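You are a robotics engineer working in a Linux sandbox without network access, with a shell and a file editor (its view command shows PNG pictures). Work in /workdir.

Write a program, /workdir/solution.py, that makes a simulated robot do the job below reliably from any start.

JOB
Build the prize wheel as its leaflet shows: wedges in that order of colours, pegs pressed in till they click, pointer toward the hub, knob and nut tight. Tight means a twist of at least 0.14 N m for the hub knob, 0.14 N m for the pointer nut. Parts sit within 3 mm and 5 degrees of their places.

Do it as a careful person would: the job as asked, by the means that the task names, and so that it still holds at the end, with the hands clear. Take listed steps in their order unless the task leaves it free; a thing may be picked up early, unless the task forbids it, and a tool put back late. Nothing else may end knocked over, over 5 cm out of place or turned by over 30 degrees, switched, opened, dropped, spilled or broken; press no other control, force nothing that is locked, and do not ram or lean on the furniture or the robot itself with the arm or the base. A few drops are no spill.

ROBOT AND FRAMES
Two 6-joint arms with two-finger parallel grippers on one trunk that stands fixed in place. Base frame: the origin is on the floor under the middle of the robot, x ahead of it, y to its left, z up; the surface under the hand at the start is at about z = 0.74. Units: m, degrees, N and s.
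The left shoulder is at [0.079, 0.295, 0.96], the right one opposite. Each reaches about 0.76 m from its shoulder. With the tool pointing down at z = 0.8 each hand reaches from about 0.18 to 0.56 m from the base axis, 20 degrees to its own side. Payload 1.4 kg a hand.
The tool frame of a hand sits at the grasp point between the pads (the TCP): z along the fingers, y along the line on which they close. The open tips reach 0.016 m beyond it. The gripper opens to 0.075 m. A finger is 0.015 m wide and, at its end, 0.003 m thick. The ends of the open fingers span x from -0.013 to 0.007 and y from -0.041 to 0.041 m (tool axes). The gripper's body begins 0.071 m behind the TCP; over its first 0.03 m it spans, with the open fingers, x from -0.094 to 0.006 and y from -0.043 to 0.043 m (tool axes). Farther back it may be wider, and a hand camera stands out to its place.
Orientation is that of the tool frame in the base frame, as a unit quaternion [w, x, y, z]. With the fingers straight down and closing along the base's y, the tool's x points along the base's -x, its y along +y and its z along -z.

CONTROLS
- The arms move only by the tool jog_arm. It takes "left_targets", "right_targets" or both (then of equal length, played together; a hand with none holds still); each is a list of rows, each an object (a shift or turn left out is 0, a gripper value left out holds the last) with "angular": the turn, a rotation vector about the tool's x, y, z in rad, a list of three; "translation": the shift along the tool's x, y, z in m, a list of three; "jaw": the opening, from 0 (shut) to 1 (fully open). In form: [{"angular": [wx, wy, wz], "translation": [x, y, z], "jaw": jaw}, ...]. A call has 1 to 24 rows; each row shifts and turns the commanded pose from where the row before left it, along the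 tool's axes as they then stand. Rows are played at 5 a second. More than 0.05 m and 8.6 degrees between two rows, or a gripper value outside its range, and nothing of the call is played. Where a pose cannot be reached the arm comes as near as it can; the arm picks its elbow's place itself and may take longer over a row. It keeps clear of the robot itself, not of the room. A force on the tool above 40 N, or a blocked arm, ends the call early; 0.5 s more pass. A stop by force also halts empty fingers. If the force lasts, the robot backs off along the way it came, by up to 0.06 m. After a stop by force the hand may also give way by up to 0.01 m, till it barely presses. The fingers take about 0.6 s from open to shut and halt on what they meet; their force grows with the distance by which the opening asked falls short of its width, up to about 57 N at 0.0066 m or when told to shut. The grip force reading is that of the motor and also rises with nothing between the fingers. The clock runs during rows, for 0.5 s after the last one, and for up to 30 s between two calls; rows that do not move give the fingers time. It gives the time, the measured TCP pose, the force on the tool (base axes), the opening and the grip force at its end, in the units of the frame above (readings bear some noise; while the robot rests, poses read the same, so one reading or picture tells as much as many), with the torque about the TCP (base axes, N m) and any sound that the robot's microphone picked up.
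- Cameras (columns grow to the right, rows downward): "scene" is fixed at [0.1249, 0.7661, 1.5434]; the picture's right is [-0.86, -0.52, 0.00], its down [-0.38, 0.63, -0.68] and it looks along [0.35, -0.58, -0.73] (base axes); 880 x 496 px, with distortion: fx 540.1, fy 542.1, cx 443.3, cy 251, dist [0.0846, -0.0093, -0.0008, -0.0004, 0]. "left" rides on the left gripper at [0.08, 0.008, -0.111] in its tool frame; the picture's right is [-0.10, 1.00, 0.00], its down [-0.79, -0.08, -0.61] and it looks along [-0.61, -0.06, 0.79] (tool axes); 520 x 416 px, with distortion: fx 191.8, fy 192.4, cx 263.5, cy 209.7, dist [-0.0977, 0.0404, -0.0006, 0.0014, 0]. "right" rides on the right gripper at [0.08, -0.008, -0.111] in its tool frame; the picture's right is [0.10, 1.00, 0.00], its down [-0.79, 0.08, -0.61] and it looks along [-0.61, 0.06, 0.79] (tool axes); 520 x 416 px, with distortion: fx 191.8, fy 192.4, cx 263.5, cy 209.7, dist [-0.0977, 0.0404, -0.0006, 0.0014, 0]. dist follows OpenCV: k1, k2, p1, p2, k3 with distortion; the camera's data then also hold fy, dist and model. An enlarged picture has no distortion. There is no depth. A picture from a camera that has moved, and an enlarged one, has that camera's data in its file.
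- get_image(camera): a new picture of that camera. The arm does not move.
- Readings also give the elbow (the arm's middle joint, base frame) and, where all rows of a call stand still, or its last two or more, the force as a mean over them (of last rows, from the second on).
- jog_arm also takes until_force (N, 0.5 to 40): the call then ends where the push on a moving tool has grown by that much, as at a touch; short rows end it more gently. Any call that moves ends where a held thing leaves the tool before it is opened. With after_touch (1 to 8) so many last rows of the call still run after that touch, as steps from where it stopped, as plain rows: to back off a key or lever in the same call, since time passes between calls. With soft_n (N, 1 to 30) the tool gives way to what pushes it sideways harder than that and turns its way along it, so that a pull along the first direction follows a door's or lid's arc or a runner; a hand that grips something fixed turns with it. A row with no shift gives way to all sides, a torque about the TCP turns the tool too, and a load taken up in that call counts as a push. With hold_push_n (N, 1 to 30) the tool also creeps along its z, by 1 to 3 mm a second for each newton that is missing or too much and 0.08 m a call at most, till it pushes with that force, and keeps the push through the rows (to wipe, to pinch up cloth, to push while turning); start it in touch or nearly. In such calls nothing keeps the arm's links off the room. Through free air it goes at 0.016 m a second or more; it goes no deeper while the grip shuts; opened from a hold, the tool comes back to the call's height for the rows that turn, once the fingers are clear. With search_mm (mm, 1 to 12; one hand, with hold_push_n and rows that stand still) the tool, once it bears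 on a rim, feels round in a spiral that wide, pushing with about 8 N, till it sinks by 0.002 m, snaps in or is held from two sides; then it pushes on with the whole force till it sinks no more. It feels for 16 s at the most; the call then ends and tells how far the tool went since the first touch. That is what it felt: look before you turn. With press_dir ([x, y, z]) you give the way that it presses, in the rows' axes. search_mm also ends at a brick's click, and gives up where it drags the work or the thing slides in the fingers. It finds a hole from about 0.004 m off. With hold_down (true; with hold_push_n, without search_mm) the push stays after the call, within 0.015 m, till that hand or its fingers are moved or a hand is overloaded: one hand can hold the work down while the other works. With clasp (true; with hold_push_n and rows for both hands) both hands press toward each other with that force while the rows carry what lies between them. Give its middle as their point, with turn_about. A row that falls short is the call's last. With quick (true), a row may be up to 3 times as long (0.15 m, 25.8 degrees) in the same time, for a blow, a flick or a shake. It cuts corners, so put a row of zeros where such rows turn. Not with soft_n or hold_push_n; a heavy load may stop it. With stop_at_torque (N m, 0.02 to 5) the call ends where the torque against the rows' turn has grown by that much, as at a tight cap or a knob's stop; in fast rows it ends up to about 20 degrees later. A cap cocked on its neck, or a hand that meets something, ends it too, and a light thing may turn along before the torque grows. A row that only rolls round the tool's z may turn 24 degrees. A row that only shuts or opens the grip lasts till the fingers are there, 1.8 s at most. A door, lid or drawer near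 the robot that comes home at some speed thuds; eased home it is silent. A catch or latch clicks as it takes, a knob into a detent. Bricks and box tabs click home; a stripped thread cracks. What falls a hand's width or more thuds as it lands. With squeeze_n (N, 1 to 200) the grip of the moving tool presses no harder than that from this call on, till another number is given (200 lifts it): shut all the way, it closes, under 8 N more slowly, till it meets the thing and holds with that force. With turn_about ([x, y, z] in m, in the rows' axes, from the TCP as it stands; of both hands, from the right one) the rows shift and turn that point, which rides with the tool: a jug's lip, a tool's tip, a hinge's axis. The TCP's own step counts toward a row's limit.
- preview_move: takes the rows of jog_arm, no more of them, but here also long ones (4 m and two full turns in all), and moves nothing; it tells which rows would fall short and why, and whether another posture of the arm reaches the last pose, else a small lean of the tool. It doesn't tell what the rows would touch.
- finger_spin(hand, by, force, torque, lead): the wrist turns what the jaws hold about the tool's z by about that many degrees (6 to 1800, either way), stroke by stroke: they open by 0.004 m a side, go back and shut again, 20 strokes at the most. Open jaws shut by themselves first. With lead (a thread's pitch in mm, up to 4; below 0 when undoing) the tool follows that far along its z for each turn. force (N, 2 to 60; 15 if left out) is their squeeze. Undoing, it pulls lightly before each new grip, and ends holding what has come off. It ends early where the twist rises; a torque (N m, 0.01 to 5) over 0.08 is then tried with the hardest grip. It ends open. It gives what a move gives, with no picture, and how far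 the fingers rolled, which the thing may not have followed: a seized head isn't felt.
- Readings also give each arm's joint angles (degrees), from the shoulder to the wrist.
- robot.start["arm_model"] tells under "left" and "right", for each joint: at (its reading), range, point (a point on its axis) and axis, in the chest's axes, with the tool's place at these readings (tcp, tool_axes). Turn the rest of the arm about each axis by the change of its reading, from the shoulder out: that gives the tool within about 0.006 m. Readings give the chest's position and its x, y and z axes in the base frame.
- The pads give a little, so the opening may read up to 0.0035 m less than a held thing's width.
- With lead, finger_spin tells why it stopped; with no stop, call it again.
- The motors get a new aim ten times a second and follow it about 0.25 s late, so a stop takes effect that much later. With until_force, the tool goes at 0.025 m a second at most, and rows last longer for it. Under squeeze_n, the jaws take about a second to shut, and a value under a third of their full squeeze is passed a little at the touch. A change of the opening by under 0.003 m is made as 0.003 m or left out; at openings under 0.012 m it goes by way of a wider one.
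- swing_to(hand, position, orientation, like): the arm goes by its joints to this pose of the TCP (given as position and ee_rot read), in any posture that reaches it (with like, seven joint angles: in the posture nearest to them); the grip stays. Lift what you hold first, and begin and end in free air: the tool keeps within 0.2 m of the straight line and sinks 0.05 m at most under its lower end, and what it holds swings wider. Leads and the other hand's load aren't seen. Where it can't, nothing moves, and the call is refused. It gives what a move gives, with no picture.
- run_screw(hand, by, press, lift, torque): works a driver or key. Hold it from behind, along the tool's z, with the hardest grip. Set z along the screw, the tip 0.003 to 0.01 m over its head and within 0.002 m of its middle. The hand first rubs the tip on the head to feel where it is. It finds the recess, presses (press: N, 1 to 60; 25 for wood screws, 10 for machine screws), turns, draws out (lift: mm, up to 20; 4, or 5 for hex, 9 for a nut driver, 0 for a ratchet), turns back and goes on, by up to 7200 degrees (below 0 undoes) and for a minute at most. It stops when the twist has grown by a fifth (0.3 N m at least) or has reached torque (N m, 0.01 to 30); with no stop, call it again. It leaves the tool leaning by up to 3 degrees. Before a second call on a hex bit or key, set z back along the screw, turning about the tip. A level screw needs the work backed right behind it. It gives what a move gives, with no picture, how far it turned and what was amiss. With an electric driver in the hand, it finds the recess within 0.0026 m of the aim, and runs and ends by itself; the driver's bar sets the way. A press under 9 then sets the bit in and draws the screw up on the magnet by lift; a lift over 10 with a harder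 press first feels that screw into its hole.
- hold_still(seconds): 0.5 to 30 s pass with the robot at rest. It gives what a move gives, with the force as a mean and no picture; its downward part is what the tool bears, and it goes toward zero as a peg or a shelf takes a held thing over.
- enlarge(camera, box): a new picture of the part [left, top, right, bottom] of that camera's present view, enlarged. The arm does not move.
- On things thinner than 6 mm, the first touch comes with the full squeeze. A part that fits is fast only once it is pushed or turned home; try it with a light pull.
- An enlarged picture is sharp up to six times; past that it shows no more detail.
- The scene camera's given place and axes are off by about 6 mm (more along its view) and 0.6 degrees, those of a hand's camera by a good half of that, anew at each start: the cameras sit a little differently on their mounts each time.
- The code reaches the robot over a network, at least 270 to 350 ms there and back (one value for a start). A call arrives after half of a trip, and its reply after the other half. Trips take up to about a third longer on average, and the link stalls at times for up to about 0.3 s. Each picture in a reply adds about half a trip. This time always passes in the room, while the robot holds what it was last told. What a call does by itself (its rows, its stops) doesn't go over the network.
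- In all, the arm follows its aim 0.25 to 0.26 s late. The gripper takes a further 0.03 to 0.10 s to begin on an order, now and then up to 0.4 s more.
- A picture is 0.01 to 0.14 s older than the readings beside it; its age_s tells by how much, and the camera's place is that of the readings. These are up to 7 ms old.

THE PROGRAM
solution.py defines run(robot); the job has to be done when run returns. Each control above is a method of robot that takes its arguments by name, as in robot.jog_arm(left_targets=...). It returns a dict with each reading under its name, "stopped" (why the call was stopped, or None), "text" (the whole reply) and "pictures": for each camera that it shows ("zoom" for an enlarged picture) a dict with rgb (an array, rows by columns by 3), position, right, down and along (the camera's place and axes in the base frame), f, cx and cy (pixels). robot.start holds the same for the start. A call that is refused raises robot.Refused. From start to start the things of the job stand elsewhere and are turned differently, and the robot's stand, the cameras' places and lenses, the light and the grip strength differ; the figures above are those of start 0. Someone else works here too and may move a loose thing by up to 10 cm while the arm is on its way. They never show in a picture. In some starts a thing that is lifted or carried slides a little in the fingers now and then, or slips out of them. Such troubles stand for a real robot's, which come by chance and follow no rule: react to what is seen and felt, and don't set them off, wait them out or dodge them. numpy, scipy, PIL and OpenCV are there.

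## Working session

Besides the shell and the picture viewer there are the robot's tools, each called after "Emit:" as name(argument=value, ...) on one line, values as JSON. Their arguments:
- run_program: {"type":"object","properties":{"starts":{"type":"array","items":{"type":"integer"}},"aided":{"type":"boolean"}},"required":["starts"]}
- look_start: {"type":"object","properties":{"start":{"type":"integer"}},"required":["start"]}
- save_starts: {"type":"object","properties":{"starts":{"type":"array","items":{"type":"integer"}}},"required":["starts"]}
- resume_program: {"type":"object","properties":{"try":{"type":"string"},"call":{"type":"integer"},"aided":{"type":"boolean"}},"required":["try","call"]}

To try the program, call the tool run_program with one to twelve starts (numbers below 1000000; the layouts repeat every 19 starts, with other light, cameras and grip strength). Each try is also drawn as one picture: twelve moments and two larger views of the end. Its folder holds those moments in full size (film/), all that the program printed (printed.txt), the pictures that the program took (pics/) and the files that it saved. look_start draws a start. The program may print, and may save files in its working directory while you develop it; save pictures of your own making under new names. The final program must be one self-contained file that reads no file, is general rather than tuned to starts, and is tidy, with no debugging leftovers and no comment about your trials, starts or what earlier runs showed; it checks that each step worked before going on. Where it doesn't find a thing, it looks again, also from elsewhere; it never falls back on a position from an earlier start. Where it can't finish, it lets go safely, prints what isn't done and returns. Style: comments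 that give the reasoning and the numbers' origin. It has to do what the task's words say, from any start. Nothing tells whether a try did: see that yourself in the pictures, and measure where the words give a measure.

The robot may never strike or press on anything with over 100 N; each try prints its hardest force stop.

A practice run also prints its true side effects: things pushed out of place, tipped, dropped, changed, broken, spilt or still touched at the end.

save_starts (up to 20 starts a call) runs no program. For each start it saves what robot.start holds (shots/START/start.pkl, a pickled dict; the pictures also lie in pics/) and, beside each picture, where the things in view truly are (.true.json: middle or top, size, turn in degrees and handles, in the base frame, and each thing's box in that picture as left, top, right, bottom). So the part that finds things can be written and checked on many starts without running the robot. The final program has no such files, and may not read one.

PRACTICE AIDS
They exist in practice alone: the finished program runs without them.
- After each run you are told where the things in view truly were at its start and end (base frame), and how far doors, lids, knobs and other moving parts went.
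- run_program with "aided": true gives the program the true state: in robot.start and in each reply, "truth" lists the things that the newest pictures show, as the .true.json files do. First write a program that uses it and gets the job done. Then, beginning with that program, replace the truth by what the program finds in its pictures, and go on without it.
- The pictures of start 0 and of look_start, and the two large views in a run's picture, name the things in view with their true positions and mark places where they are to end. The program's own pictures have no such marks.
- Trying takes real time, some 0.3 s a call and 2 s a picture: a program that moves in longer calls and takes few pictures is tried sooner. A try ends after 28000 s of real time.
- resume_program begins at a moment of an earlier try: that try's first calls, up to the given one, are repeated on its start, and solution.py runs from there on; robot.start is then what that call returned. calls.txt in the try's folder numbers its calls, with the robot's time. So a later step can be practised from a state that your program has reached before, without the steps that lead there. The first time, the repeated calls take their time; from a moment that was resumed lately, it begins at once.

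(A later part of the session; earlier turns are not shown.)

View /workdir/dev/a.png

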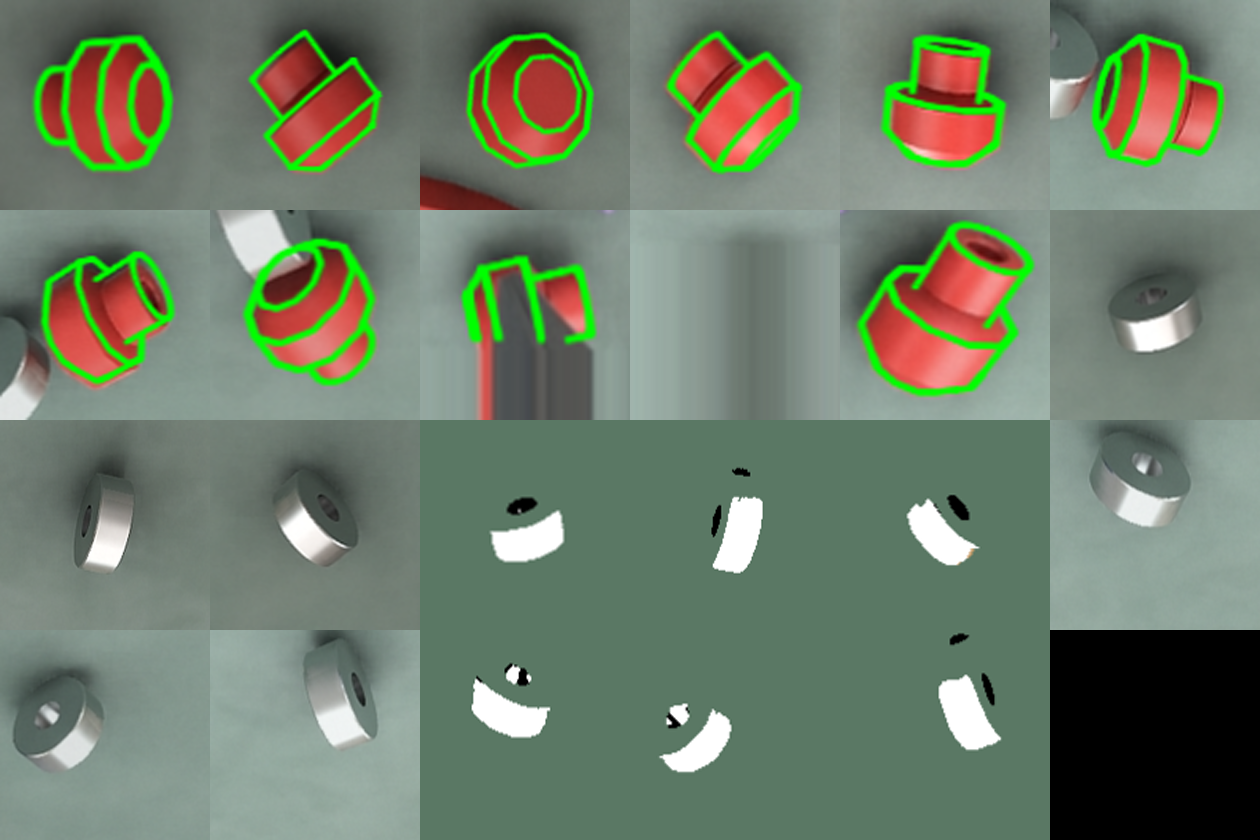

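```bash
cd /workdir/dev; wc -l src/*.py; cat src/00_head.py src/10_chain.py src/20_arm.py
```

```text
   113 src/00_head.py
    96 src/10_chain.py
   254 src/20_arm.py
   108 src/30_calib.py
   101 src/40_shapes.py
    62 src/42_parts.py
   131 src/44_kinds.py
   115 src/45_fit.py
   236 src/50_find.py
    71 src/55_bench.py
   124 src/60_plan.py
   226 src/62_model.py
   271 src/70_hands.py
   226 src/75_fitting.py
    98 src/78_review.py
   224 src/80_job.py
  2456 total
"""Builds the prize wheel of the leaflet with two soft arms and their hand cameras."""
import collections
import functools
import itertools

import cv2
import numpy as np
import scipy.ndimage
import scipy.sparse
import scipy.sparse.csgraph
from scipy.spatial import ConvexHull
from scipy.spatial.transform import Rotation

MM = 1e-3
DEG = np.pi / 180
UP = np.array([0.0, 0.0, 1.0])
SIDES = ("left", "right")


class Trouble(Exception):
    """A step went wrong in a way that a fresh look and another attempt may mend."""


# ---------------------------------------------------------------------------------------------
# Frames. A pose is a 4 x 4 matrix; most helpers also take stacks of them.
# ---------------------------------------------------------------------------------------------

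def turn(axis, angle):
    """Pose that turns by angle about x, y or z (axis 0, 1 or 2)."""
    angle = np.asarray(angle, float)
    pose = np.tile(np.eye(4), angle.shape + (1, 1))
    i, j = (axis + 1) % 3, (axis + 2) % 3
    pose[..., i, i] = pose[..., j, j] = np.cos(angle)
    pose[..., j, i] = np.sin(angle)
    pose[..., i, j] = -np.sin(angle)
    return pose


def shift(x=0.0, y=0.0, z=0.0):
    offset = np.stack(np.broadcast_arrays(x, y, z), -1)
    pose = np.tile(np.eye(4), offset.shape[:-1] + (1, 1))
    pose[..., :3, 3] = offset
    return pose


def upright(point, yaw=0.0):
    point = np.asarray(point, float)
    return shift(point[..., 0], point[..., 1], point[..., 2]) @ turn(2, yaw)


def rigid(rotation_vector, offset):
    pose = shift(*offset)
    pose[:3, :3] = Rotation.from_rotvec(rotation_vector).as_matrix()
    return pose


def nudged(pose, step):
    """The pose turned about its own origin by step[:3] and shifted by step[3:], in base axes."""
    result = rigid(step[:3], pose[:3, 3] + step[3:])
    result[:3, :3] = result[:3, :3] @ pose[:3, :3]
    return result


def difference(pose, other):
    """The step that nudges other into pose."""
    spin = Rotation.from_matrix(pose[:3, :3] @ other[:3, :3].T).as_rotvec()
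    return np.r_[spin, pose[:3, 3] - other[:3, 3]]


def inverse(pose):
    return np.linalg.inv(pose)


def carry(pose, points):
    return points @ np.swapaxes(pose[..., :3, :3], -1, -2) + pose[..., None, :3, 3]


def place_of(pose):
    return pose[..., :3, 3]


def yaw_of(pose):
    return np.arctan2(pose[..., 1, 0], pose[..., 0, 0])


def lean_of(pose):
    return np.arccos(np.clip(pose[..., 2, 2], -1, 1))


def wrap(angle, period=2 * np.pi):
    return (angle + period / 2) % period - period / 2


def length(vectors):
    return np.sqrt(np.einsum("...i,...i->...", vectors, vectors))


def unit(vectors):
    return vectors / np.maximum(length(vectors), 1e-12)[..., None]


def apart(a, b):
    """Distance of two points as seen from above."""
    return length(np.asarray(a)[..., :2] - np.asarray(b)[..., :2])


def cross_matrix(vectors):
    return np.cross(np.eye(3), vectors[..., None, :])


def hand_pose(point, heading, tilt):
    """Tool at point, fingers down, then tilted so that they point forward along heading."""
    return upright(point, heading) @ turn(1, np.pi - np.asarray(tilt))
# ---------------------------------------------------------------------------------------------
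# The arm's geometry
# ---------------------------------------------------------------------------------------------

LEAST_BEND = 12 * DEG    # with an elbow any straighter, a millimetre of reach takes whole degrees


class Chain:
    """Closed-form kinematics of one arm, with its lengths taken from robot.start["arm_model"].

    Joints: heading, shoulder, elbow, wrist pitch, wrist swing, roll. They are signed alike for both
    arms (the readings are mirrored), and the swing is zero when the hand is straight.
    Poses are given in the table's frame, whose z is zero on the table; seat is the base frame in it.
    """

    seat = shift(z=-0.74)

    def __init__(self, start, side):
        model = start["arm_model"][side]
        point, axis = np.array(model["point"]), np.array(model["axis"])
        chest = np.array(start["chest position"])
        self.mirror = axis[0, 2]
        self.base = chest + [point[0, 0], point[0, 1], point[1, 2]]
        self.shoulder = apart(point[1], point[0])
        self.upper = length(point[3] - point[1])
        forearm = point[4] - point[3]
        self.fore = length(forearm)
        self.crook = (model["at"][1] + model["at"][3]) * DEG - np.arccos(forearm[2] / self.fore)
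        wrist = point[5] + axis[5] * np.dot(point[6] - point[5], axis[5])
        self.wrist = length(wrist - point[4])
        self.tool = np.array(model["tool_axes"]) @ (model["tcp"] - wrist)
        self.limits = np.sort([self.signed(ends) for ends in np.transpose(model["range"])], axis=0)
        tool = shift(*(chest + model["tcp"]))
        tool[:3, :3] = Rotation.from_matrix(np.transpose(model["tool_axes"])).as_matrix()
        self.mount = inverse(tool) @ camera_pose(start["pictures"][side])

    def signed(self, readings):
        a = np.asarray(readings) * DEG
        return np.array([self.mirror * a[0], a[1], a[3], a[4],
                         self.mirror * (a[5] - np.pi / 2), self.mirror * a[6]])

    def links(self, q):
        """The frame of each joint, and last that of the tool."""
        q = np.moveaxis(np.asarray(q), -1, 0)
        steps = (self.seat @ shift(*self.base) @ turn(2, q[0]), shift(self.shoulder) @ turn(1, q[1]),
                 shift(z=self.upper) @ turn(1, q[2] - self.crook),
                 shift(z=self.fore) @ turn(1, q[3] + self.crook),
                 shift(z=self.wrist) @ turn(0, q[4]), turn(2, q[5]), shift(*self.tool))
        return list(itertools.accumulate(steps, np.matmul))

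    def pose(self, q):
        return self.links(q)[-1]

    def jacobian(self, q, point):
        """Rows: turn and shift of a point that rides on the hand; columns: joints."""
        frames = self.links(q)
        axes = np.array([frame[:3, k] for frame, k in zip(frames, (2, 1, 1, 1, 0, 2))])
        arms = point - np.array([place_of(frame) for frame in frames[:6]])
        return np.hstack([axes, np.cross(axes, arms)]).T

    def joints(self, pose, least_bend=0.0):
        """Elbow-up joints for a pose; one beyond its reach is pointed at, with the least bend."""
        pose = inverse(self.seat) @ pose
        centre = place_of(pose) - pose[..., :3, :3] @ self.tool - self.base
        heading = np.arctan2(centre[..., 1], centre[..., 0])
        local = turn(2, -heading) @ pose
        pitch = np.arctan2(local[..., 0, 2], local[..., 2, 2]) % (2 * np.pi)
        out = length(centre[..., :2]) - self.shoulder - self.wrist * np.sin(pitch)
        high = centre[..., 2] - self.wrist * np.cos(pitch)
        cosine = (out ** 2 + high ** 2 - self.upper ** 2 - self.fore ** 2) / (2 * self.upper * self.fore)
        bend = np.arccos(np.clip(cosine, -1, np.cos(least_bend)))
        shoulder = np.arctan2(out, high) - np.arctan2(self.fore * np.sin(bend),
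                                                      self.upper + self.fore * np.cos(bend))
        elbow = bend + self.crook
        return np.stack([heading, shoulder, elbow, pitch - shoulder - elbow,
                         -np.arcsin(np.clip(local[..., 1, 2], -1, 1)),
                         np.arctan2(local[..., 1, 0], local[..., 1, 1])], -1)

    def steps(self, start, end, stride):
        """Joint angles along the way, at most stride apart (a turn of 8 degrees counts as 45 mm)."""
        poses = self.pose(np.linspace(start, end, 9))
        moves = np.array([difference(b, a) for a, b in zip(poses, poses[1:])])
        far = 8 * max(length(moves[:, 3:]).max(), length(moves[:, :3]).max() * 45 * MM / (8 * DEG))
        return np.linspace(start, end, int(far / stride) + 2)[1:]

    def slack(self, q):
        """Angle left to the nearest joint limit, or to the least bend of the elbow."""
        room = np.minimum(q - self.limits[0], self.limits[1] - q).min(-1)
        return np.minimum(room, q[..., 2] - self.crook - LEAST_BEND)


def camera_pose(picture):
    pose = shift(*picture["position"])
    axes = np.transpose([picture["right"], picture["down"], picture["along"]])
    pose[:3, :3] = Rotation.from_matrix(axes).as_matrix()
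    return pose
# ---------------------------------------------------------------------------------------------
# One arm: where it truly is, and how to get it somewhere in spite of its friction
# ---------------------------------------------------------------------------------------------

# Joint properties, heading to roll, measured on this robot by slow ramps and by pressing on the table.
STIFFNESS = np.array([80.0, 80, 80, 10, 10, 10])                      # N m per rad
DRAG = np.array([0.2, 0.75, 0.55, 0.38, 0.4, 0.38]) * DEG           # lag behind a steady command
BACKLASH = np.array([0.135, 0.025, 0.01, 0.02, 0.04, 0.035]) * DEG    # half the play the motor misses
# Unknown at each start: six joint zeros, the camera's turn and shift on its mount, two wrist sags.
FLAW_SPREAD = np.r_[[1.5 * DEG] * 6, [0.5 * DEG] * 3, [3 * MM] * 3, [0.2 * DEG] * 2]
SAG = np.array([0.5, 0.75]) * DEG          # droop of wrist pitch and swing with the hand held level
FULL_GAP = 0.075
ROW_GRAIN = np.array([[0.01 * DEG], [0.1 * MM]])
# Just enough to break each joint loose; shoulder and elbow go opposite ways, which moves the hand least.
# The heading joint is left out: after a shake there is no telling where it stands within its play.
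SHAKE = np.outer(np.r_[np.linspace(2, 0.5, 11) * (-1) ** np.arange(11), 0], [0, 1, -0.7, -0.45, 0.45, 0.4]) * DEG


class Arm:
    """Keeps the commanded pose, the motor angles and the calibration of one arm."""

    def __init__(self, robot, side):
        self.robot, self.side = robot, side
        self.chain = Chain(robot.start, side)
        self.lens = robot.start["pictures"][side]
        self.flaws = np.zeros(len(FLAW_SPREAD))
        self.play = np.zeros(6)      # where the links stand within their backlash
        self.trim = np.zeros(6)      # learnt turn and shift by which the hand sags under its command
        self.tip = np.zeros(3)       # the point of the hand, or of its load, that has to be exact
        self.motors = None
        self.table_shade = None
        self.heard = ""
        self.shunned = []            # joint angles at which something went wrong
        self.take_reading(robot.start)
        self.command = self.read_pose

    def take_reading(self, reply):
        value = {key[len(self.side) + 1:]: v for key, v in reply.items() if key.startswith(self.side)}
        self.reply, self.gap = reply, value["finger_gap"]
        self.heard += reply.get("heard") or ""
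        if reply.get("heard") or reply.get("stopped"): note('HEARD/STOP', reply.get("heard"), reply.get("stopped"))  # dev
        self.force, self.moment = np.array(value["contact_force"]), np.array(value["moment"])
        self.read_pose = shift(*value["position"])
        self.read_pose[:3, :3] = Rotation.from_quat(np.roll(value["ee_rot"], -1)).as_matrix()
        self.read_pose = self.chain.seat @ self.read_pose
        # Angles, position and orientation are each rounded; weighted together they are finer.
        q = self.chain.signed(value["joint angles"])
        pose = self.chain.pose(q)
        weight = 1 / np.r_[[0.05 * DEG] * 3, [0.1 * MM] * 3, [0.04 * DEG] * 6]
        system = np.vstack([self.chain.jacobian(q, place_of(pose)), np.eye(6)])
        misfit = np.r_[difference(self.read_pose, pose), np.zeros(6)]
        q = q + np.linalg.lstsq(system * weight[:, None], misfit * weight, rcond=None)[0]
        if self.motors is not None:
            self.play = np.clip(self.play - (q - self.motors), -BACKLASH, BACKLASH)
        self.motors = q

    def bend(self, q, flaws=None):
        """True joint angles less the motors' readings, backlash apart."""
        flaws = self.flaws if flaws is None else flaws
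        pitch = q[1] + q[2] + q[3]
        lever = np.array([np.sin(pitch), np.cos(pitch) * np.sin(q[4])])
        return flaws[:6] + np.r_[0, 0, 0, (SAG + flaws[12:]) * lever, 0]

    @property
    def joints(self):
        return self.motors + self.play + self.bend(self.motors)

    @property
    def pose(self):
        return self.chain.pose(self.joints)

    @property
    def berth(self):
        """Where the hand waits, out of the other one's way."""
        side = np.sign(self.chain.base[1])
        return hand_pose([0.25, 0.42 * side, 0.25], 0.3 * side, 0.0)

    def mount(self, flaws=None):
        flaws = self.flaws if flaws is None else flaws
        return self.chain.mount @ rigid(flaws[6:9], flaws[9:12])

    def reseat(self, correction):
        self.chain.seat, self.command = correction @ self.chain.seat, correction @ self.command

    def slack(self, q):
        return np.minimum(self.chain.slack(q), self.chain.slack(q - self.flaws[:6]))

    def aim(self, q, way=0.0):
        """The command that leaves the true joints at q when they arrive moving this way (-1 to 1)."""
        return q - self.bend(q) + way * (DRAG + BACKLASH) - (1 - np.abs(way)) * self.play

    def send(self, commands, jaw=None, **options):
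        """Plays commanded joint angles, a row each (more where the step is too long for one)."""
        rows, last = [], self.command
        for pose in self.chain.pose(np.array(commands)):
            step = difference(nudged(pose, self.trim), last)
            count = int(max(length(step[3:]) / 0.048, length(step[:3]) / (8.3 * DEG))) + 1
            for _ in range(count):
                # The robot rounds each row to 0.01 degrees and 0.1 mm, which would add up unnoticed.
                angular, translation = np.round(step.reshape(2, 3) @ last[:3, :3] / count / ROW_GRAIN) * ROW_GRAIN
                rows.append({"angular": angular.tolist(), "translation": translation.tolist()})
                last = last @ rigid(angular, translation)
        if jaw is not None:    # a row that does nothing but move the fingers lasts till they are there
            rows += [{}] * ("squeeze_n" in options)
            rows[-1 if "squeeze_n" in options else 0]["jaw"] = float(np.clip(jaw / FULL_GAP, 0, 1))
        for first in range(0, len(rows), 24):
            self.take_reading(self.robot.jog_arm(**{self.side + "_targets": rows[first:first + 24]},
                                                 **options))
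            if self.reply["stopped"] or "out of reach" in self.reply["text"]:
                note('TEXT', [line for line in self.reply["text"].splitlines() if not line.startswith(("left_", "right_", "chest"))])  # dev
                self.command = self.read_pose
                raise Trouble(f"the {self.side} arm was stopped at {self.reply['t']:.0f} s: {self.reply['stopped'] or 'out of reach'}")
        self.command = last

    def line(self, start, end, stride):
        """Joint angles along the straight line between two tool poses, held within the limits."""
        step = difference(end, start)
        shares = np.linspace(0, 1, int(max(length(step[3:]), 0.2 * length(step[:3])) / stride) + 2)
        q = self.chain.joints(np.array([nudged(start, step * share) for share in shares[1:]]), LEAST_BEND)
        return np.clip(q, *(self.chain.limits + [[3 * DEG], [-3 * DEG]]))

    def sweep(self, waypoints, jaw=None):
        """Through these true joint angles at travelling speed."""
        commands = [self.aim(self.joints)]
        for q in waypoints:
            commands += list(self.chain.steps(commands[-1], self.aim(q), 40 * MM))
        # The last row is split and repeated, so that the arm is at rest when the call ends.
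        commands[-1:] = [0.3 * commands[-2] + 0.7 * commands[-1], commands[-1], commands[-1]]
        self.send(commands[1:], jaw)

    def spare_heading(self, path):
        """The same places for the tip, with the heading joint left where it is if the wrist can
        make up for that. Its play is 2 mm at the hand, and does no harm as long as it rests."""
        stay = self.joints[0] - path[:, :1]
        if np.abs(stay).max() > 0.7 * DEG:
            return path
        effect = self.chain.jacobian(path[-1], carry(self.chain.pose(path[-1]), self.tip[None])[0])
        effect[:3] *= 0.01
        return path + stay * np.r_[1, -np.linalg.lstsq(effect[:, 1:], effect[:, 0], rcond=None)[0]]

    def give(self, push):
        """How far the joints yield when the tip pushes down with this force."""
        return -push * self.chain.jacobian(self.joints, carry(self.pose, self.tip[None])[0])[5] / STIFFNESS

    def glide(self, pose, stride=7 * MM, push=0.0, **options):
        """Along a straight line; each command leads its joint by as much as friction holds it back."""
        path = np.vstack([self.joints, self.spare_heading(self.line(self.pose, pose, stride))])
        path[1:] += self.give(push)
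        way = np.clip((path[-1] - path[0]) / (0.5 * DEG), -1, 1)
        path = [*path[1:-1], *(path[-1] + share * (path[-2] - path[-1]) for share in (0.5, 0.2, 0))]
        self.send([self.aim(q, way) for q in path], **options)
        note('  glide', way, (path[-1] - self.joints) / DEG, level=2)  # dev

    def follow(self, poses, push=0.0):
        """Through tool poses a row apart, on a curve along which joints may change their direction."""
        path = self.chain.joints(poses)
        way = np.clip(np.gradient(path, axis=0) / (0.08 * DEG), -1, 1)
        self.send([self.aim(q + self.give(push), w) for q, w in zip(path, way)])

    def settle(self, pose, tolerance, arc=UP):
        """Brings the tip over its place, or onto the arc that leads down to it. Stuck joints move only
        in jumps of some 3 mm, but a fading shake leaves each within 0.2 degrees of where its motor pulls it."""
        for gain in (0.85, 0.6, 0.4, 0.4, 0.3, 0.3):
            q = self.spare_heading(self.chain.joints(pose, LEAST_BEND)[None])[0]
            self.send(self.aim(q, np.eye(6)[0] * np.sign(np.round(q[0] - self.joints[0], 4))) + SHAKE)
            sag = difference(self.chain.pose(np.r_[(self.joints[0] + q[0]) / 2, q[1:]]), self.pose)
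            limit = np.repeat([4 * DEG, 25 * MM], 3)
            self.trim = np.clip(self.trim + gain * sag, -limit, limit)
            miss = (carry(self.pose, self.tip[None]) - carry(pose, self.tip[None]))[0]
            note('settle', miss / MM, 'trim', self.trim[:3] / DEG, self.trim[3:] / MM, level=1 + (tolerance > .005))  # dev
            if length(miss - miss[2] * arc) < tolerance and abs(miss[2]) < 2.2 * MM + tolerance:
                return

    def grip(self, gap, squeeze=200):
        """Opens or shuts the fingers, with the arm's springs let down so that it does not jump."""
        self.send([self.aim(self.joints)], jaw=gap, squeeze_n=squeeze)

    def picture(self, around=None):
        """The whole view, or an enlargement of the part of it that holds these points."""
        if around is None:
            raw = self.robot.get_image(camera=self.side)["pictures"][self.side]
        else:
            pixels = Picture(self.lens, self.pose @ self.mount()).project(around)
            size = np.array(self.lens["rgb"].shape[1::-1])
            low, high = np.clip([pixels.min(0), pixels.max(0)], 0, size)
            # Past six times an enlargement shows no more detail.
            half = size / 2 * np.clip(((high - low) / size).max(), 1 / 6, 1)
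            middle = np.clip((low + high) / 2, half, size - half)
            box = [int(v) for v in np.r_[middle - half, middle + half]]
            raw = self.robot.enlarge(camera=self.side, box=box)["pictures"]["zoom"]
        picture = Picture(raw, None)
        picture.arm, picture.play, picture.gap = self, self.play, self.gap
        picture.motors = self.chain.joints(self.chain.seat @ camera_pose(raw) @ inverse(self.chain.mount))
        picture.locate()
        return picture


class Picture:
    """A picture with its lens and the calibrated place of its camera."""

    def __init__(self, raw, pose):
        self.rgb, self.pose = np.asarray(raw["rgb"]), pose
        self.focal = np.array([raw["f"], raw.get("fy", raw["f"])])
        self.centre = np.array([raw["cx"], raw["cy"]]) - 0.5    # OpenCV counts from pixel middles
        self.distortion = np.array(raw.get("dist", np.zeros(5)), float)
        self.size = np.array(self.rgb.shape[1::-1])

    def locate(self, extra=0.0):
        self.joints = self.motors + self.play + self.arm.bend(self.motors) + extra
        self.tool = self.arm.chain.pose(self.joints)
        self.pose = self.tool @ self.arm.mount()

    @property
    def hand(self):
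        return hand_shape(round(self.gap / MM))

    def slopes(self):
        """Along columns and rows, of each colour; the root evens out dark and bright parts."""
        tone = cv2.GaussianBlur(np.sqrt(self.rgb.astype(np.float32) + 8), (0, 0), 0.9)
        return [cv2.Sobel(tone, cv2.CV_32F, 1 - k, k, scale=1 / 8) for k in (0, 1)]

    def labels(self):
        return colour_labels(self)

    def project(self, points):
        local = (points - place_of(self.pose)) @ self.pose[:3, :3]
        flat = local[..., :2] / np.maximum(local[..., 2:], 1e-3)
        if self.distortion.any():
            k1, k2, p1, p2, _ = self.distortion
            flat = np.clip(flat, -3, 3)
            x, y = flat[..., 0], flat[..., 1]
            r2 = x * x + y * y
            radial = 1 + k1 * r2 + k2 * r2 * r2
            flat = np.stack([x * radial + 2 * p1 * x * y + p2 * (r2 + 2 * x * x),
                             y * radial + p1 * (r2 + 2 * y * y) + 2 * p2 * x * y], -1)
        return flat * self.focal + self.centre

    def undistort(self, pixels):
        flat = ((np.asarray(pixels, float) - self.centre) / self.focal).reshape(-1, 1, 2)
        until = (cv2.TERM_CRITERIA_COUNT, 30, 0)
        return cv2.undistortPointsIter(flat, np.eye(3), self.distortion, None, None, until)[:, 0]

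    def rays(self, pixels):
        flat = self.undistort(pixels)
        return unit(np.c_[flat, np.ones(len(flat))]) @ self.pose[:3, :3].T

    def on_level(self, pixels, height):
        rays, eye = self.rays(pixels), place_of(self.pose)
        return eye + rays * (height - eye[2]) / np.minimum(rays[:, 2:], -1e-3)

    def shows(self, pixels, border=2):
        return ((pixels >= border) & (pixels <= self.size - 1 - border)).all(-1)
```

```bash
cd /workdir/dev; cat src/40_shapes.py src/42_parts.py src/44_kinds.py
```

```text
# ---------------------------------------------------------------------------------------------
# Shapes, as unions of convex solids. They serve both for seeing and for keeping clear.
# ---------------------------------------------------------------------------------------------

def along_lines(starts, ends, spacing):
    """Points spread along line segments, and for each the number of its segment."""
    counts = np.maximum(np.rint(length(ends - starts) / spacing), 1).astype(int)
    line = np.repeat(np.arange(len(counts)), counts)
    share = (np.arange(len(line)) - np.repeat(np.cumsum(counts) - counts, counts) + 0.5) / counts[line]
    return starts[line] + share[:, None] * (ends - starts)[line], line


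class Solid:
    """The convex hull of corners given in millimetres."""

    def __init__(self, corners, drawn=True):
        hull = ConvexHull(np.asarray(corners, float) * MM)
        self.corners, self.drawn = hull.points[hull.vertices], drawn
        self.planes = hull.equations[np.unique(hull.equations.round(5), axis=0, return_index=True)[1]]
        face, corner = np.nonzero(hull.neighbors > np.arange(len(hull.simplices))[:, None])
        ends = hull.points[hull.simplices[face[:, None], (corner[:, None] + [1, 2]) % 3]]
        normals = hull.equations[np.c_[face, hull.neighbors[face, corner]], :3]
        bent = (normals[:, 0] * normals[:, 1]).sum(1) < 1 - 1e-6
        self.edges = np.concatenate([ends, normals], 1)[bent]    # start, end, two face normals

    def distance(self, points):
        """Negative inside; outside it errs on the small side."""
        return (points @ self.planes[:, :3].T + self.planes[:, 3]).max(-1)

    def hides(self, points, eye, margin):
        """Whether the solid, grown by margin, lies between each point and the eye."""
        outside = points @ self.planes[:, :3].T + self.planes[:, 3] - margin
        rate = (eye - points) @ self.planes[:, :3].T
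        crossing = -outside / np.where(np.abs(rate) < 1e-12, 1e-12, rate)
        enters = np.where(rate < 0, crossing, 0).max(1, initial=0)
        return enters < np.where(rate >= 0, crossing, 1).min(1, initial=1)


class Shape:
    """Solids, and the rims of holes in their top faces (closed lines, in millimetres)."""

    def __init__(self, solids, rims=(), coloured=None):
        self.solids, self.coloured = solids, coloured or solids
        self.corners = np.vstack([solid.corners for solid in solids])
        self.size = length(np.ptp(self.corners, axis=0))
        self.rims = [np.asarray(rim, float) * MM for rim in rims]

    def outline(self):
        """Points on every line that may show: place, direction, normals of the two faces, length."""
        lines = [solid.edges for solid in self.solids if solid.drawn]
        owner = np.repeat([k for k, solid in enumerate(self.solids) if solid.drawn], list(map(len, lines)))
        for rim in self.rims:
            ends = np.stack([rim, np.roll(rim, 1, axis=0)], 1)
            lines.append(np.concatenate([ends, np.tile([UP, [0, 0, 0]], (len(rim), 1, 1))], 1))
        lines = np.vstack(lines)
        owner = np.r_[owner, np.full(len(lines) - len(owner), -1)]
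        points, line = along_lines(lines[:, 0], lines[:, 1], np.clip(self.size / 70, 0.7 * MM, 2 * MM))
        keep = np.ones(len(points), bool)
        for k, solid in enumerate(self.solids):    # seams within the union do not show
            keep &= (solid.distance(points) > 0.05 * MM) | (owner[line] == k) | (owner[line] < 0)
        line = line[keep]
        return points[keep], unit(lines[line, 1] - lines[line, 0]), lines[line, 2:]

    def visible_outline(self, eye):
        """Points and directions of the silhouette and of the sharp edges, for an eye in own axes."""
        points, directions, normals = self.outline
        facing = np.einsum("nkj,nj->nk", normals, unit(eye - points))
        sharp = (normals[:, 0] * normals[:, 1]).sum(1) < np.cos(55 * DEG)
        keep = (facing.max(1) > 0) & (sharp | (facing.min(1) < 0))
        points, directions = points[keep], directions[keep]
        keep = ~self.hides(points, eye, -0.1 * MM)
        return points[keep], directions[keep]

    def hides(self, points, eye, margin):
        return np.any([solid.hides(points, eye, margin) for solid in self.solids], axis=0)

    def distance(self, points):
        return np.min([solid.distance(points) for solid in self.solids], axis=0)


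def joined(parts):
    """The shape of several parts that move as one, in the axes of the first."""
    members = [(part.shape, inverse(parts[0].pose) @ part.pose) for part in parts]
    return Shape([Solid(carry(pose, solid.corners) / MM) for shape, pose in members for solid in shape.solids],
                 [carry(pose, rim) / MM for shape, pose in members for rim in shape.rims])


def circle(radius, z, x=0.0, y=0.0, sides=32):
    angle = np.arange(sides) * 2 * np.pi / sides
    return np.c_[x + radius * np.cos(angle), y + radius * np.sin(angle), np.full(sides, z)]


def lathe(*profile, x=0.0, sides=32, drawn=True):
    """Solid of revolution from (radius, height) pairs."""
    return Solid(np.vstack([circle(radius, z, x, 0.0, sides) for radius, z in profile]), drawn)


def mirrored(half, *heights):
    """Corners of an outline that is symmetric about x, at each height."""
    return np.array([[x, sign * y, z] for z in heights for sign in (1, -1) for x, y in half[::sign]])
# The parts, measured in enlarged pictures. Each has its origin under the middle of its hole.
def ring(radius, bore, height, coloured=None):
    return Shape([lathe((radius, 0), (radius, height), sides=48)], [circle(bore, height)], coloured)


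def sixfold(corners):
    return [carry(turn(2, k * 60 * DEG), np.asarray(corners, float)) for k in range(6)]


BEARING = ring(16, 5.45, 12, [lathe((16, 11.9), (16, 12))])    # its bright steel side mirrors the table
COLLAR = ring(12, 5.45, 10)
POST = ring(10.5, 6.05, 60)
RIB = carry(turn(2, 30 * DEG), mirrored([(30, 0.45), (79, 0.45)], 12, 17))
DISC = Shape([lathe((80, 0), (80, 12), sides=96), lathe((14, 12), (14, 32)), *map(Solid, sixfold(RIB))],
             [circle(5.3, 32)] + sixfold(circle(4.3, 12, x=62)))
WEDGE = Shape([Solid(mirrored([(-32, 15.3), (8.1, 38.4), (13.6, 26), (16.9, 13.2), (18, 0)], 0, 12))],
              [circle(4.8, 12)])
PEG = Shape([lathe((2.6, 0), (4, 2.6), (4, 22)), lathe((7, 21), (7, 34), (6.6, 35.5), (5.5, 36.6), (4, 37))])
POINTER = Shape([Solid(mirrored([(-50, 0), (-22, 14)], 0, 10)), Solid(mirrored([(-23, 8.1), (10, 8.1)], 0, 10))],
                [mirrored([(-4.4, 4.4), (4.4, 4.4)], 10)])
KNOB = Shape([lathe((9, 0), (9, 14)), lathe((15.2, 13), (15.2, 23.3), (9.1, 28.5), sides=10)],
             [circle(9.1, 28.5, sides=10), circle(15.2, 23.3, sides=10)])
NUT = Shape([lathe((7, 0), (7, 8)), lathe((10.5, 7), (10.5, 19.5))], [circle(3.2, 19.5)])

# The stand has its origin under the axle and its x toward the square rod.
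ROD_X = 102.5
STAND_PLATE = np.array([(-70, 48), (-68.1, 55), (-63, 60.1), (-56, 62), (65.1, 62), (69.7, 61.2), (73.8, 58.9),
                        (116.8, 24.5), (120.6, 19.6), (122, 13.6)])
STAND = Shape([Solid(np.vstack([mirrored(STAND_PLATE, 2.5, 18.5),
                                mirrored(STAND_PLATE * [0.984, 0.976] + [0.4, 0], 20)])),
               lathe((5, 20), (5, 73.5), (4.1, 74.5), sides=24), lathe((3.8, 73.5), (3.8, 82.5), (3, 84.5), sides=24),
               Solid(np.vstack([mirrored([(ROD_X - 4, 4), (ROD_X + 4, 4)], 20, 86.7),
                                mirrored([(ROD_X - 3, 3), (ROD_X + 3, 3)], 88.5)])),
               lathe((2.8, 87.5), (2.8, 98.5), (2, 100), x=ROD_X, sides=24)],
              [mirrored(STAND_PLATE * [0.995, 0.993] + [0.1, 0], 19.5)])
# The room that the whole takes up when it is built.
FINISHED = Shape(STAND.solids + [lathe((80, 30), (80, 57)), lathe((69, 57), (69, 73)), lathe((16, 57), (16, 104)),
                                 lathe((11, 20), (11, 110), x=ROD_X)])


def box(x, y, z):
    return Solid(list(itertools.product(x, y, z)))


FLOOR = Shape([box((-50, 50), (-50, 50), (-30, -3))])    # hides what stands in a hole


@functools.lru_cache(maxsize=None)
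def hand_shape(gap_mm):
    """The hand in tool axes, measured in the other hand's pictures. The fingers come first."""
    # Sections of a finger: z, x of its slanting edge, thickness.
    sections = [(16, -4.5, 3), (-10, -29, 7.7), (-36, -54, 17.5), (-48, -72, 23), (-66, -72, 25)]
    fingers = [Solid([(x, sign * (gap_mm / 2 + y), z) for z, edge, thick in pair
                      for x in (edge, 7.5) for y in (-0.5, thick - 0.5)])
               for pair in zip(sections, sections[1:]) for sign in (1, -1)]
    return Shape(fingers + [box((-98, -70), (-gap_mm / 2 - 25, gap_mm / 2 + 25), (-50, -66)),
                            box((-100, 8), (-47, 47), (-64, -110)), lathe((30, -92), (30, -205), x=-44, sides=12)])


# What the hand's camera cannot see of the hand: itself, its bracket and the wrist motor.
HAND_BACK = [box((72, 102), (-22, 22), (-103, -134)), box((8, 75), (-12, 12), (-112, -134)),
             box((-140, -44), (-32, 32), (-135, -200))]
# Tool poses in a part's axes, each with the width of the part between the fingers.
Grips = collections.namedtuple("Grips", "tools widths")
AROUND, ALONG, ACROSS = range(0, 360, 15), (0, 180), (90, 270)
BITE_POINT = 9 * MM    # so far beyond the TCP the pads' overlap with a flat part is centred
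# Degrees. Past -35 the hand's body would meet the table, past 51 its camera.
TILTS = (-28, -20, -10, 0, 8, 16, 24, 31, 37, 42)
ROUGH_TILTS = (-20, 0, 20, 34, 42, 46, 50, 53)
# From this tilt the hand can turn a toppled part over by so much; the rest of the way it rocks by itself.
TIPPING, TIP_OVER = (-28,), 76 * DEG


def grips_at(bites, tilts, pose=np.eye(4), skews=(0,)):
    """A bite is (x, y, height of the fingertips, width, headings), in millimetres and degrees in the
    axes of the table on which the part lies at pose; the fingers close across the heading."""
    x, y, tip, width, heading, tilt, skew = np.transpose(
        [(*np.multiply(bite[:4], MM), *np.multiply([heading, tilt, skew], DEG))
         for bite in bites for heading in bite[4] for tilt in tilts for skew in (skews if bite[4] is ALONG else [0])])
    corners = np.array([[7.3, 15.5], [-4.5, 16]]) * MM - [0, BITE_POINT]    # of a fingertip
    drop = (corners @ [np.sin(tilt), np.cos(tilt)]).max(0)
    short = 4 * MM * (tilt > 48 * DEG)    # at the very end of its reach, the hand uses the tips' upper corners
    tools = (upright(np.c_[x, y, tip + drop], heading + skew) @ shift(-short)
             @ hand_pose(np.zeros(3), 0.0, tilt) @ shift(z=-BITE_POINT))
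    return Grips(inverse(pose) @ tools, width / np.cos(skew) + 14 * MM * np.abs(np.tan(skew)))


class Rest:
    """A way of lying on the table, and how the fingers can take the part then.

    The firm grips are for fitting it. The rough ones only fetch it from far off or out of a corner;
    a slim part that is taken askew swings square as the fingers close.
    """

    def __init__(self, bites, pose=np.eye(4), spare_bites=(), tilts=TILTS):
        self.pose, self.upright = pose, abs(pose[2, 2]) > 0.99
        self.hanging, self.toppled = pose[2, 3] < 0, tilts is TIPPING
        self.firm = grips_at(bites, tilts, pose)
        self.rough, self.squared = (grips_at([*bites, *spare_bites], ROUGH_TILTS, pose, skews)
                                    for skews in ((0, 22, -22, 42, -42), (0,) * 5))


def lying(height, middle):
    """A round part on its side: the point this far up its axis is at that height."""
    return shift(z=height * MM) @ turn(1, 90 * DEG) @ shift(z=-middle * MM)


class Part:
    """One piece of the kit. period is the turn about its z that maps it onto itself (0: any)."""

    def __init__(self, name, shape, colour, period, rests):
        self.name, self.shape, self.colour, self.period, self.rests = name, shape, colour, period, rests
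        self.pose = None       # where it is, or None while that is not known or it is held
        self.rest = rests[0]
        self.fitted = False    # whether it is in its place on the stand
        self.fast = False      # whether a peg has clicked, or a thread is tight
        self.strokes = 0       # given to its thread so far
        self.last_seen = None
        self.sought = 0        # searches that were in vain

    def lose(self, place=None):
        self.last_seen = place_of(self.pose) if place is None else place
        self.pose, self.fitted, self.fast, self.strokes = None, False, False, 0

    @property
    def done(self):
        return self.fitted and (self.fast or self.shape not in (PEG, KNOB, NUT))

    @property
    def footing(self):
        """The upright frame on the floor under it."""
        up = self.rest.pose[2, :3]
        # A round part on its side may have rolled; that makes no difference.
        spin = 0.0 if self.rest.upright else np.arctan2(*self.pose[2, 1::-1]) - np.arctan2(up[1], up[0])
        frame = self.pose @ turn(2, spin) @ inverse(self.rest.pose)
        return upright(place_of(frame), yaw_of(frame))

    @property
    def tipped_over(self):
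        """How it lies when its first firm grip has turned it over, with it and the fingers just off the table."""
        lie, finger = turn(1, -TIP_OVER) @ self.rest.pose, hand_shape(0).solids[0]
        corners = np.vstack([self.shape.corners, carry(self.rest.firm.tools[0], finger.corners)])
        return shift(z=2.5 * MM - carry(lie, corners)[:, 2].min()) @ lie

    def lay(self, pose):
        """Takes this pose, without the small errors that would have it lean or sink into the table."""
        self.pose = pose
        square = self.footing @ self.rest.pose
        if square[:3, 2] @ pose[:3, 2] > np.cos(3 * DEG):
            self.pose = shift(z=-min(self.footing[2, 3], 0.0)) @ square


# From the leaflet's view from above, anticlockwise, beginning under the pointer.
WEDGE_COLOURS = ("red", "yellow", "blue", "orange", "green", "purple")
# A peg in its hole. At these tilts the soft wrist stands straight over the fingertips.
PEG_HEAD = grips_at([(0, 0, 26, 14, AROUND)], (9, 15))
TURNING = grips_at([(0, 0, 10, 29, AROUND)], (0,))    # stands for knob and nut where only the reach counts
RACK_TOP = 18 * MM    # the wooden bar for the pegs, whose holes are 14.5 mm deep


def kit():
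    """The parts, with the ways in which each can lie on the table, the usual one first."""

    def round_grip(tip, width):
        return Rest([(0, 0, tip, width, AROUND)])

    def on_side(width, middle, top):
        low = width / 2 - 7
        spare = [(0, 0, low, width, ALONG), (top / 2 - middle, 0, low, top, ACROSS)]
        return Rest([(0, 0, low, width, (0,))], lying(width / 2, middle), spare, TIPPING)

    def on_head(width, top):
        return Rest([(0, 0, 2.5, width, AROUND)], shift(z=top * MM) @ turn(1, np.pi), tilts=TIPPING)

    # A wedge is taken between its inner edge and its arc, or between a side and the far corner.
    wedge = [Rest([(-7, 0, 4.5, 50, ACROSS), (-8.5, -9.6, 2.5, 66.6, (30, 210)),
                   (-8.5, 9.6, 2.5, 66.6, (150, 330))])]
    peg = [Rest([(10.5, 0, 2, 14, ALONG)], lying(7, 18.5), [(-7, 0, 2, 8, ALONG), (0, 0, 2, 37, ACROSS)]),
           Rest([(0, 0, 10, 14, AROUND)], shift(z=-14.5 * MM), tilts=(0, 15, 30)), on_head(14, 37)]
    post = [round_grip(42, 21),
            Rest([(16, 0, 3, 21, ALONG)], lying(10.5, 30), [(-16, 0, 3, 21, ALONG), (0, 0, 3, 60, ACROSS)])]
    pointer = [Rest([(-4, 0, 2.5, 16.2, ALONG)], spare_bites=[(-20, 0, 2.5, 60, ACROSS)])]
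    parts = [Part("stand", STAND, "navy", 360 * DEG, [round_grip(42, 10)]),
             Part("bearing", BEARING, "white", 0, [round_grip(2.5, 32), on_side(32, 6, 12)]),
             Part("disc", DISC, "white", 60 * DEG, [round_grip(19, 28)])]
    parts += [Part(colour + " wedge", WEDGE, colour, 360 * DEG, wedge) for colour in WEDGE_COLOURS]
    parts += [Part(f"peg {k + 1}", PEG, "white", 0, peg) for k in range(6)]
    parts += [Part("collar", COLLAR, "yellow", 0, [round_grip(2.5, 24), on_side(24, 5, 10)]),
              Part("knob", KNOB, "red", 0, [round_grip(11, 29), on_side(29, 18, 28.5), on_head(29, 28.5)]),
              Part("post", POST, "black", 0, post),
              Part("pointer", POINTER, "red", 360 * DEG, pointer),
              Part("nut", NUT, "black", 0, [round_grip(7, 21), on_side(21, 13, 19.5), on_head(21, 19.5)])]
    return {part.name: part for part in parts}
```

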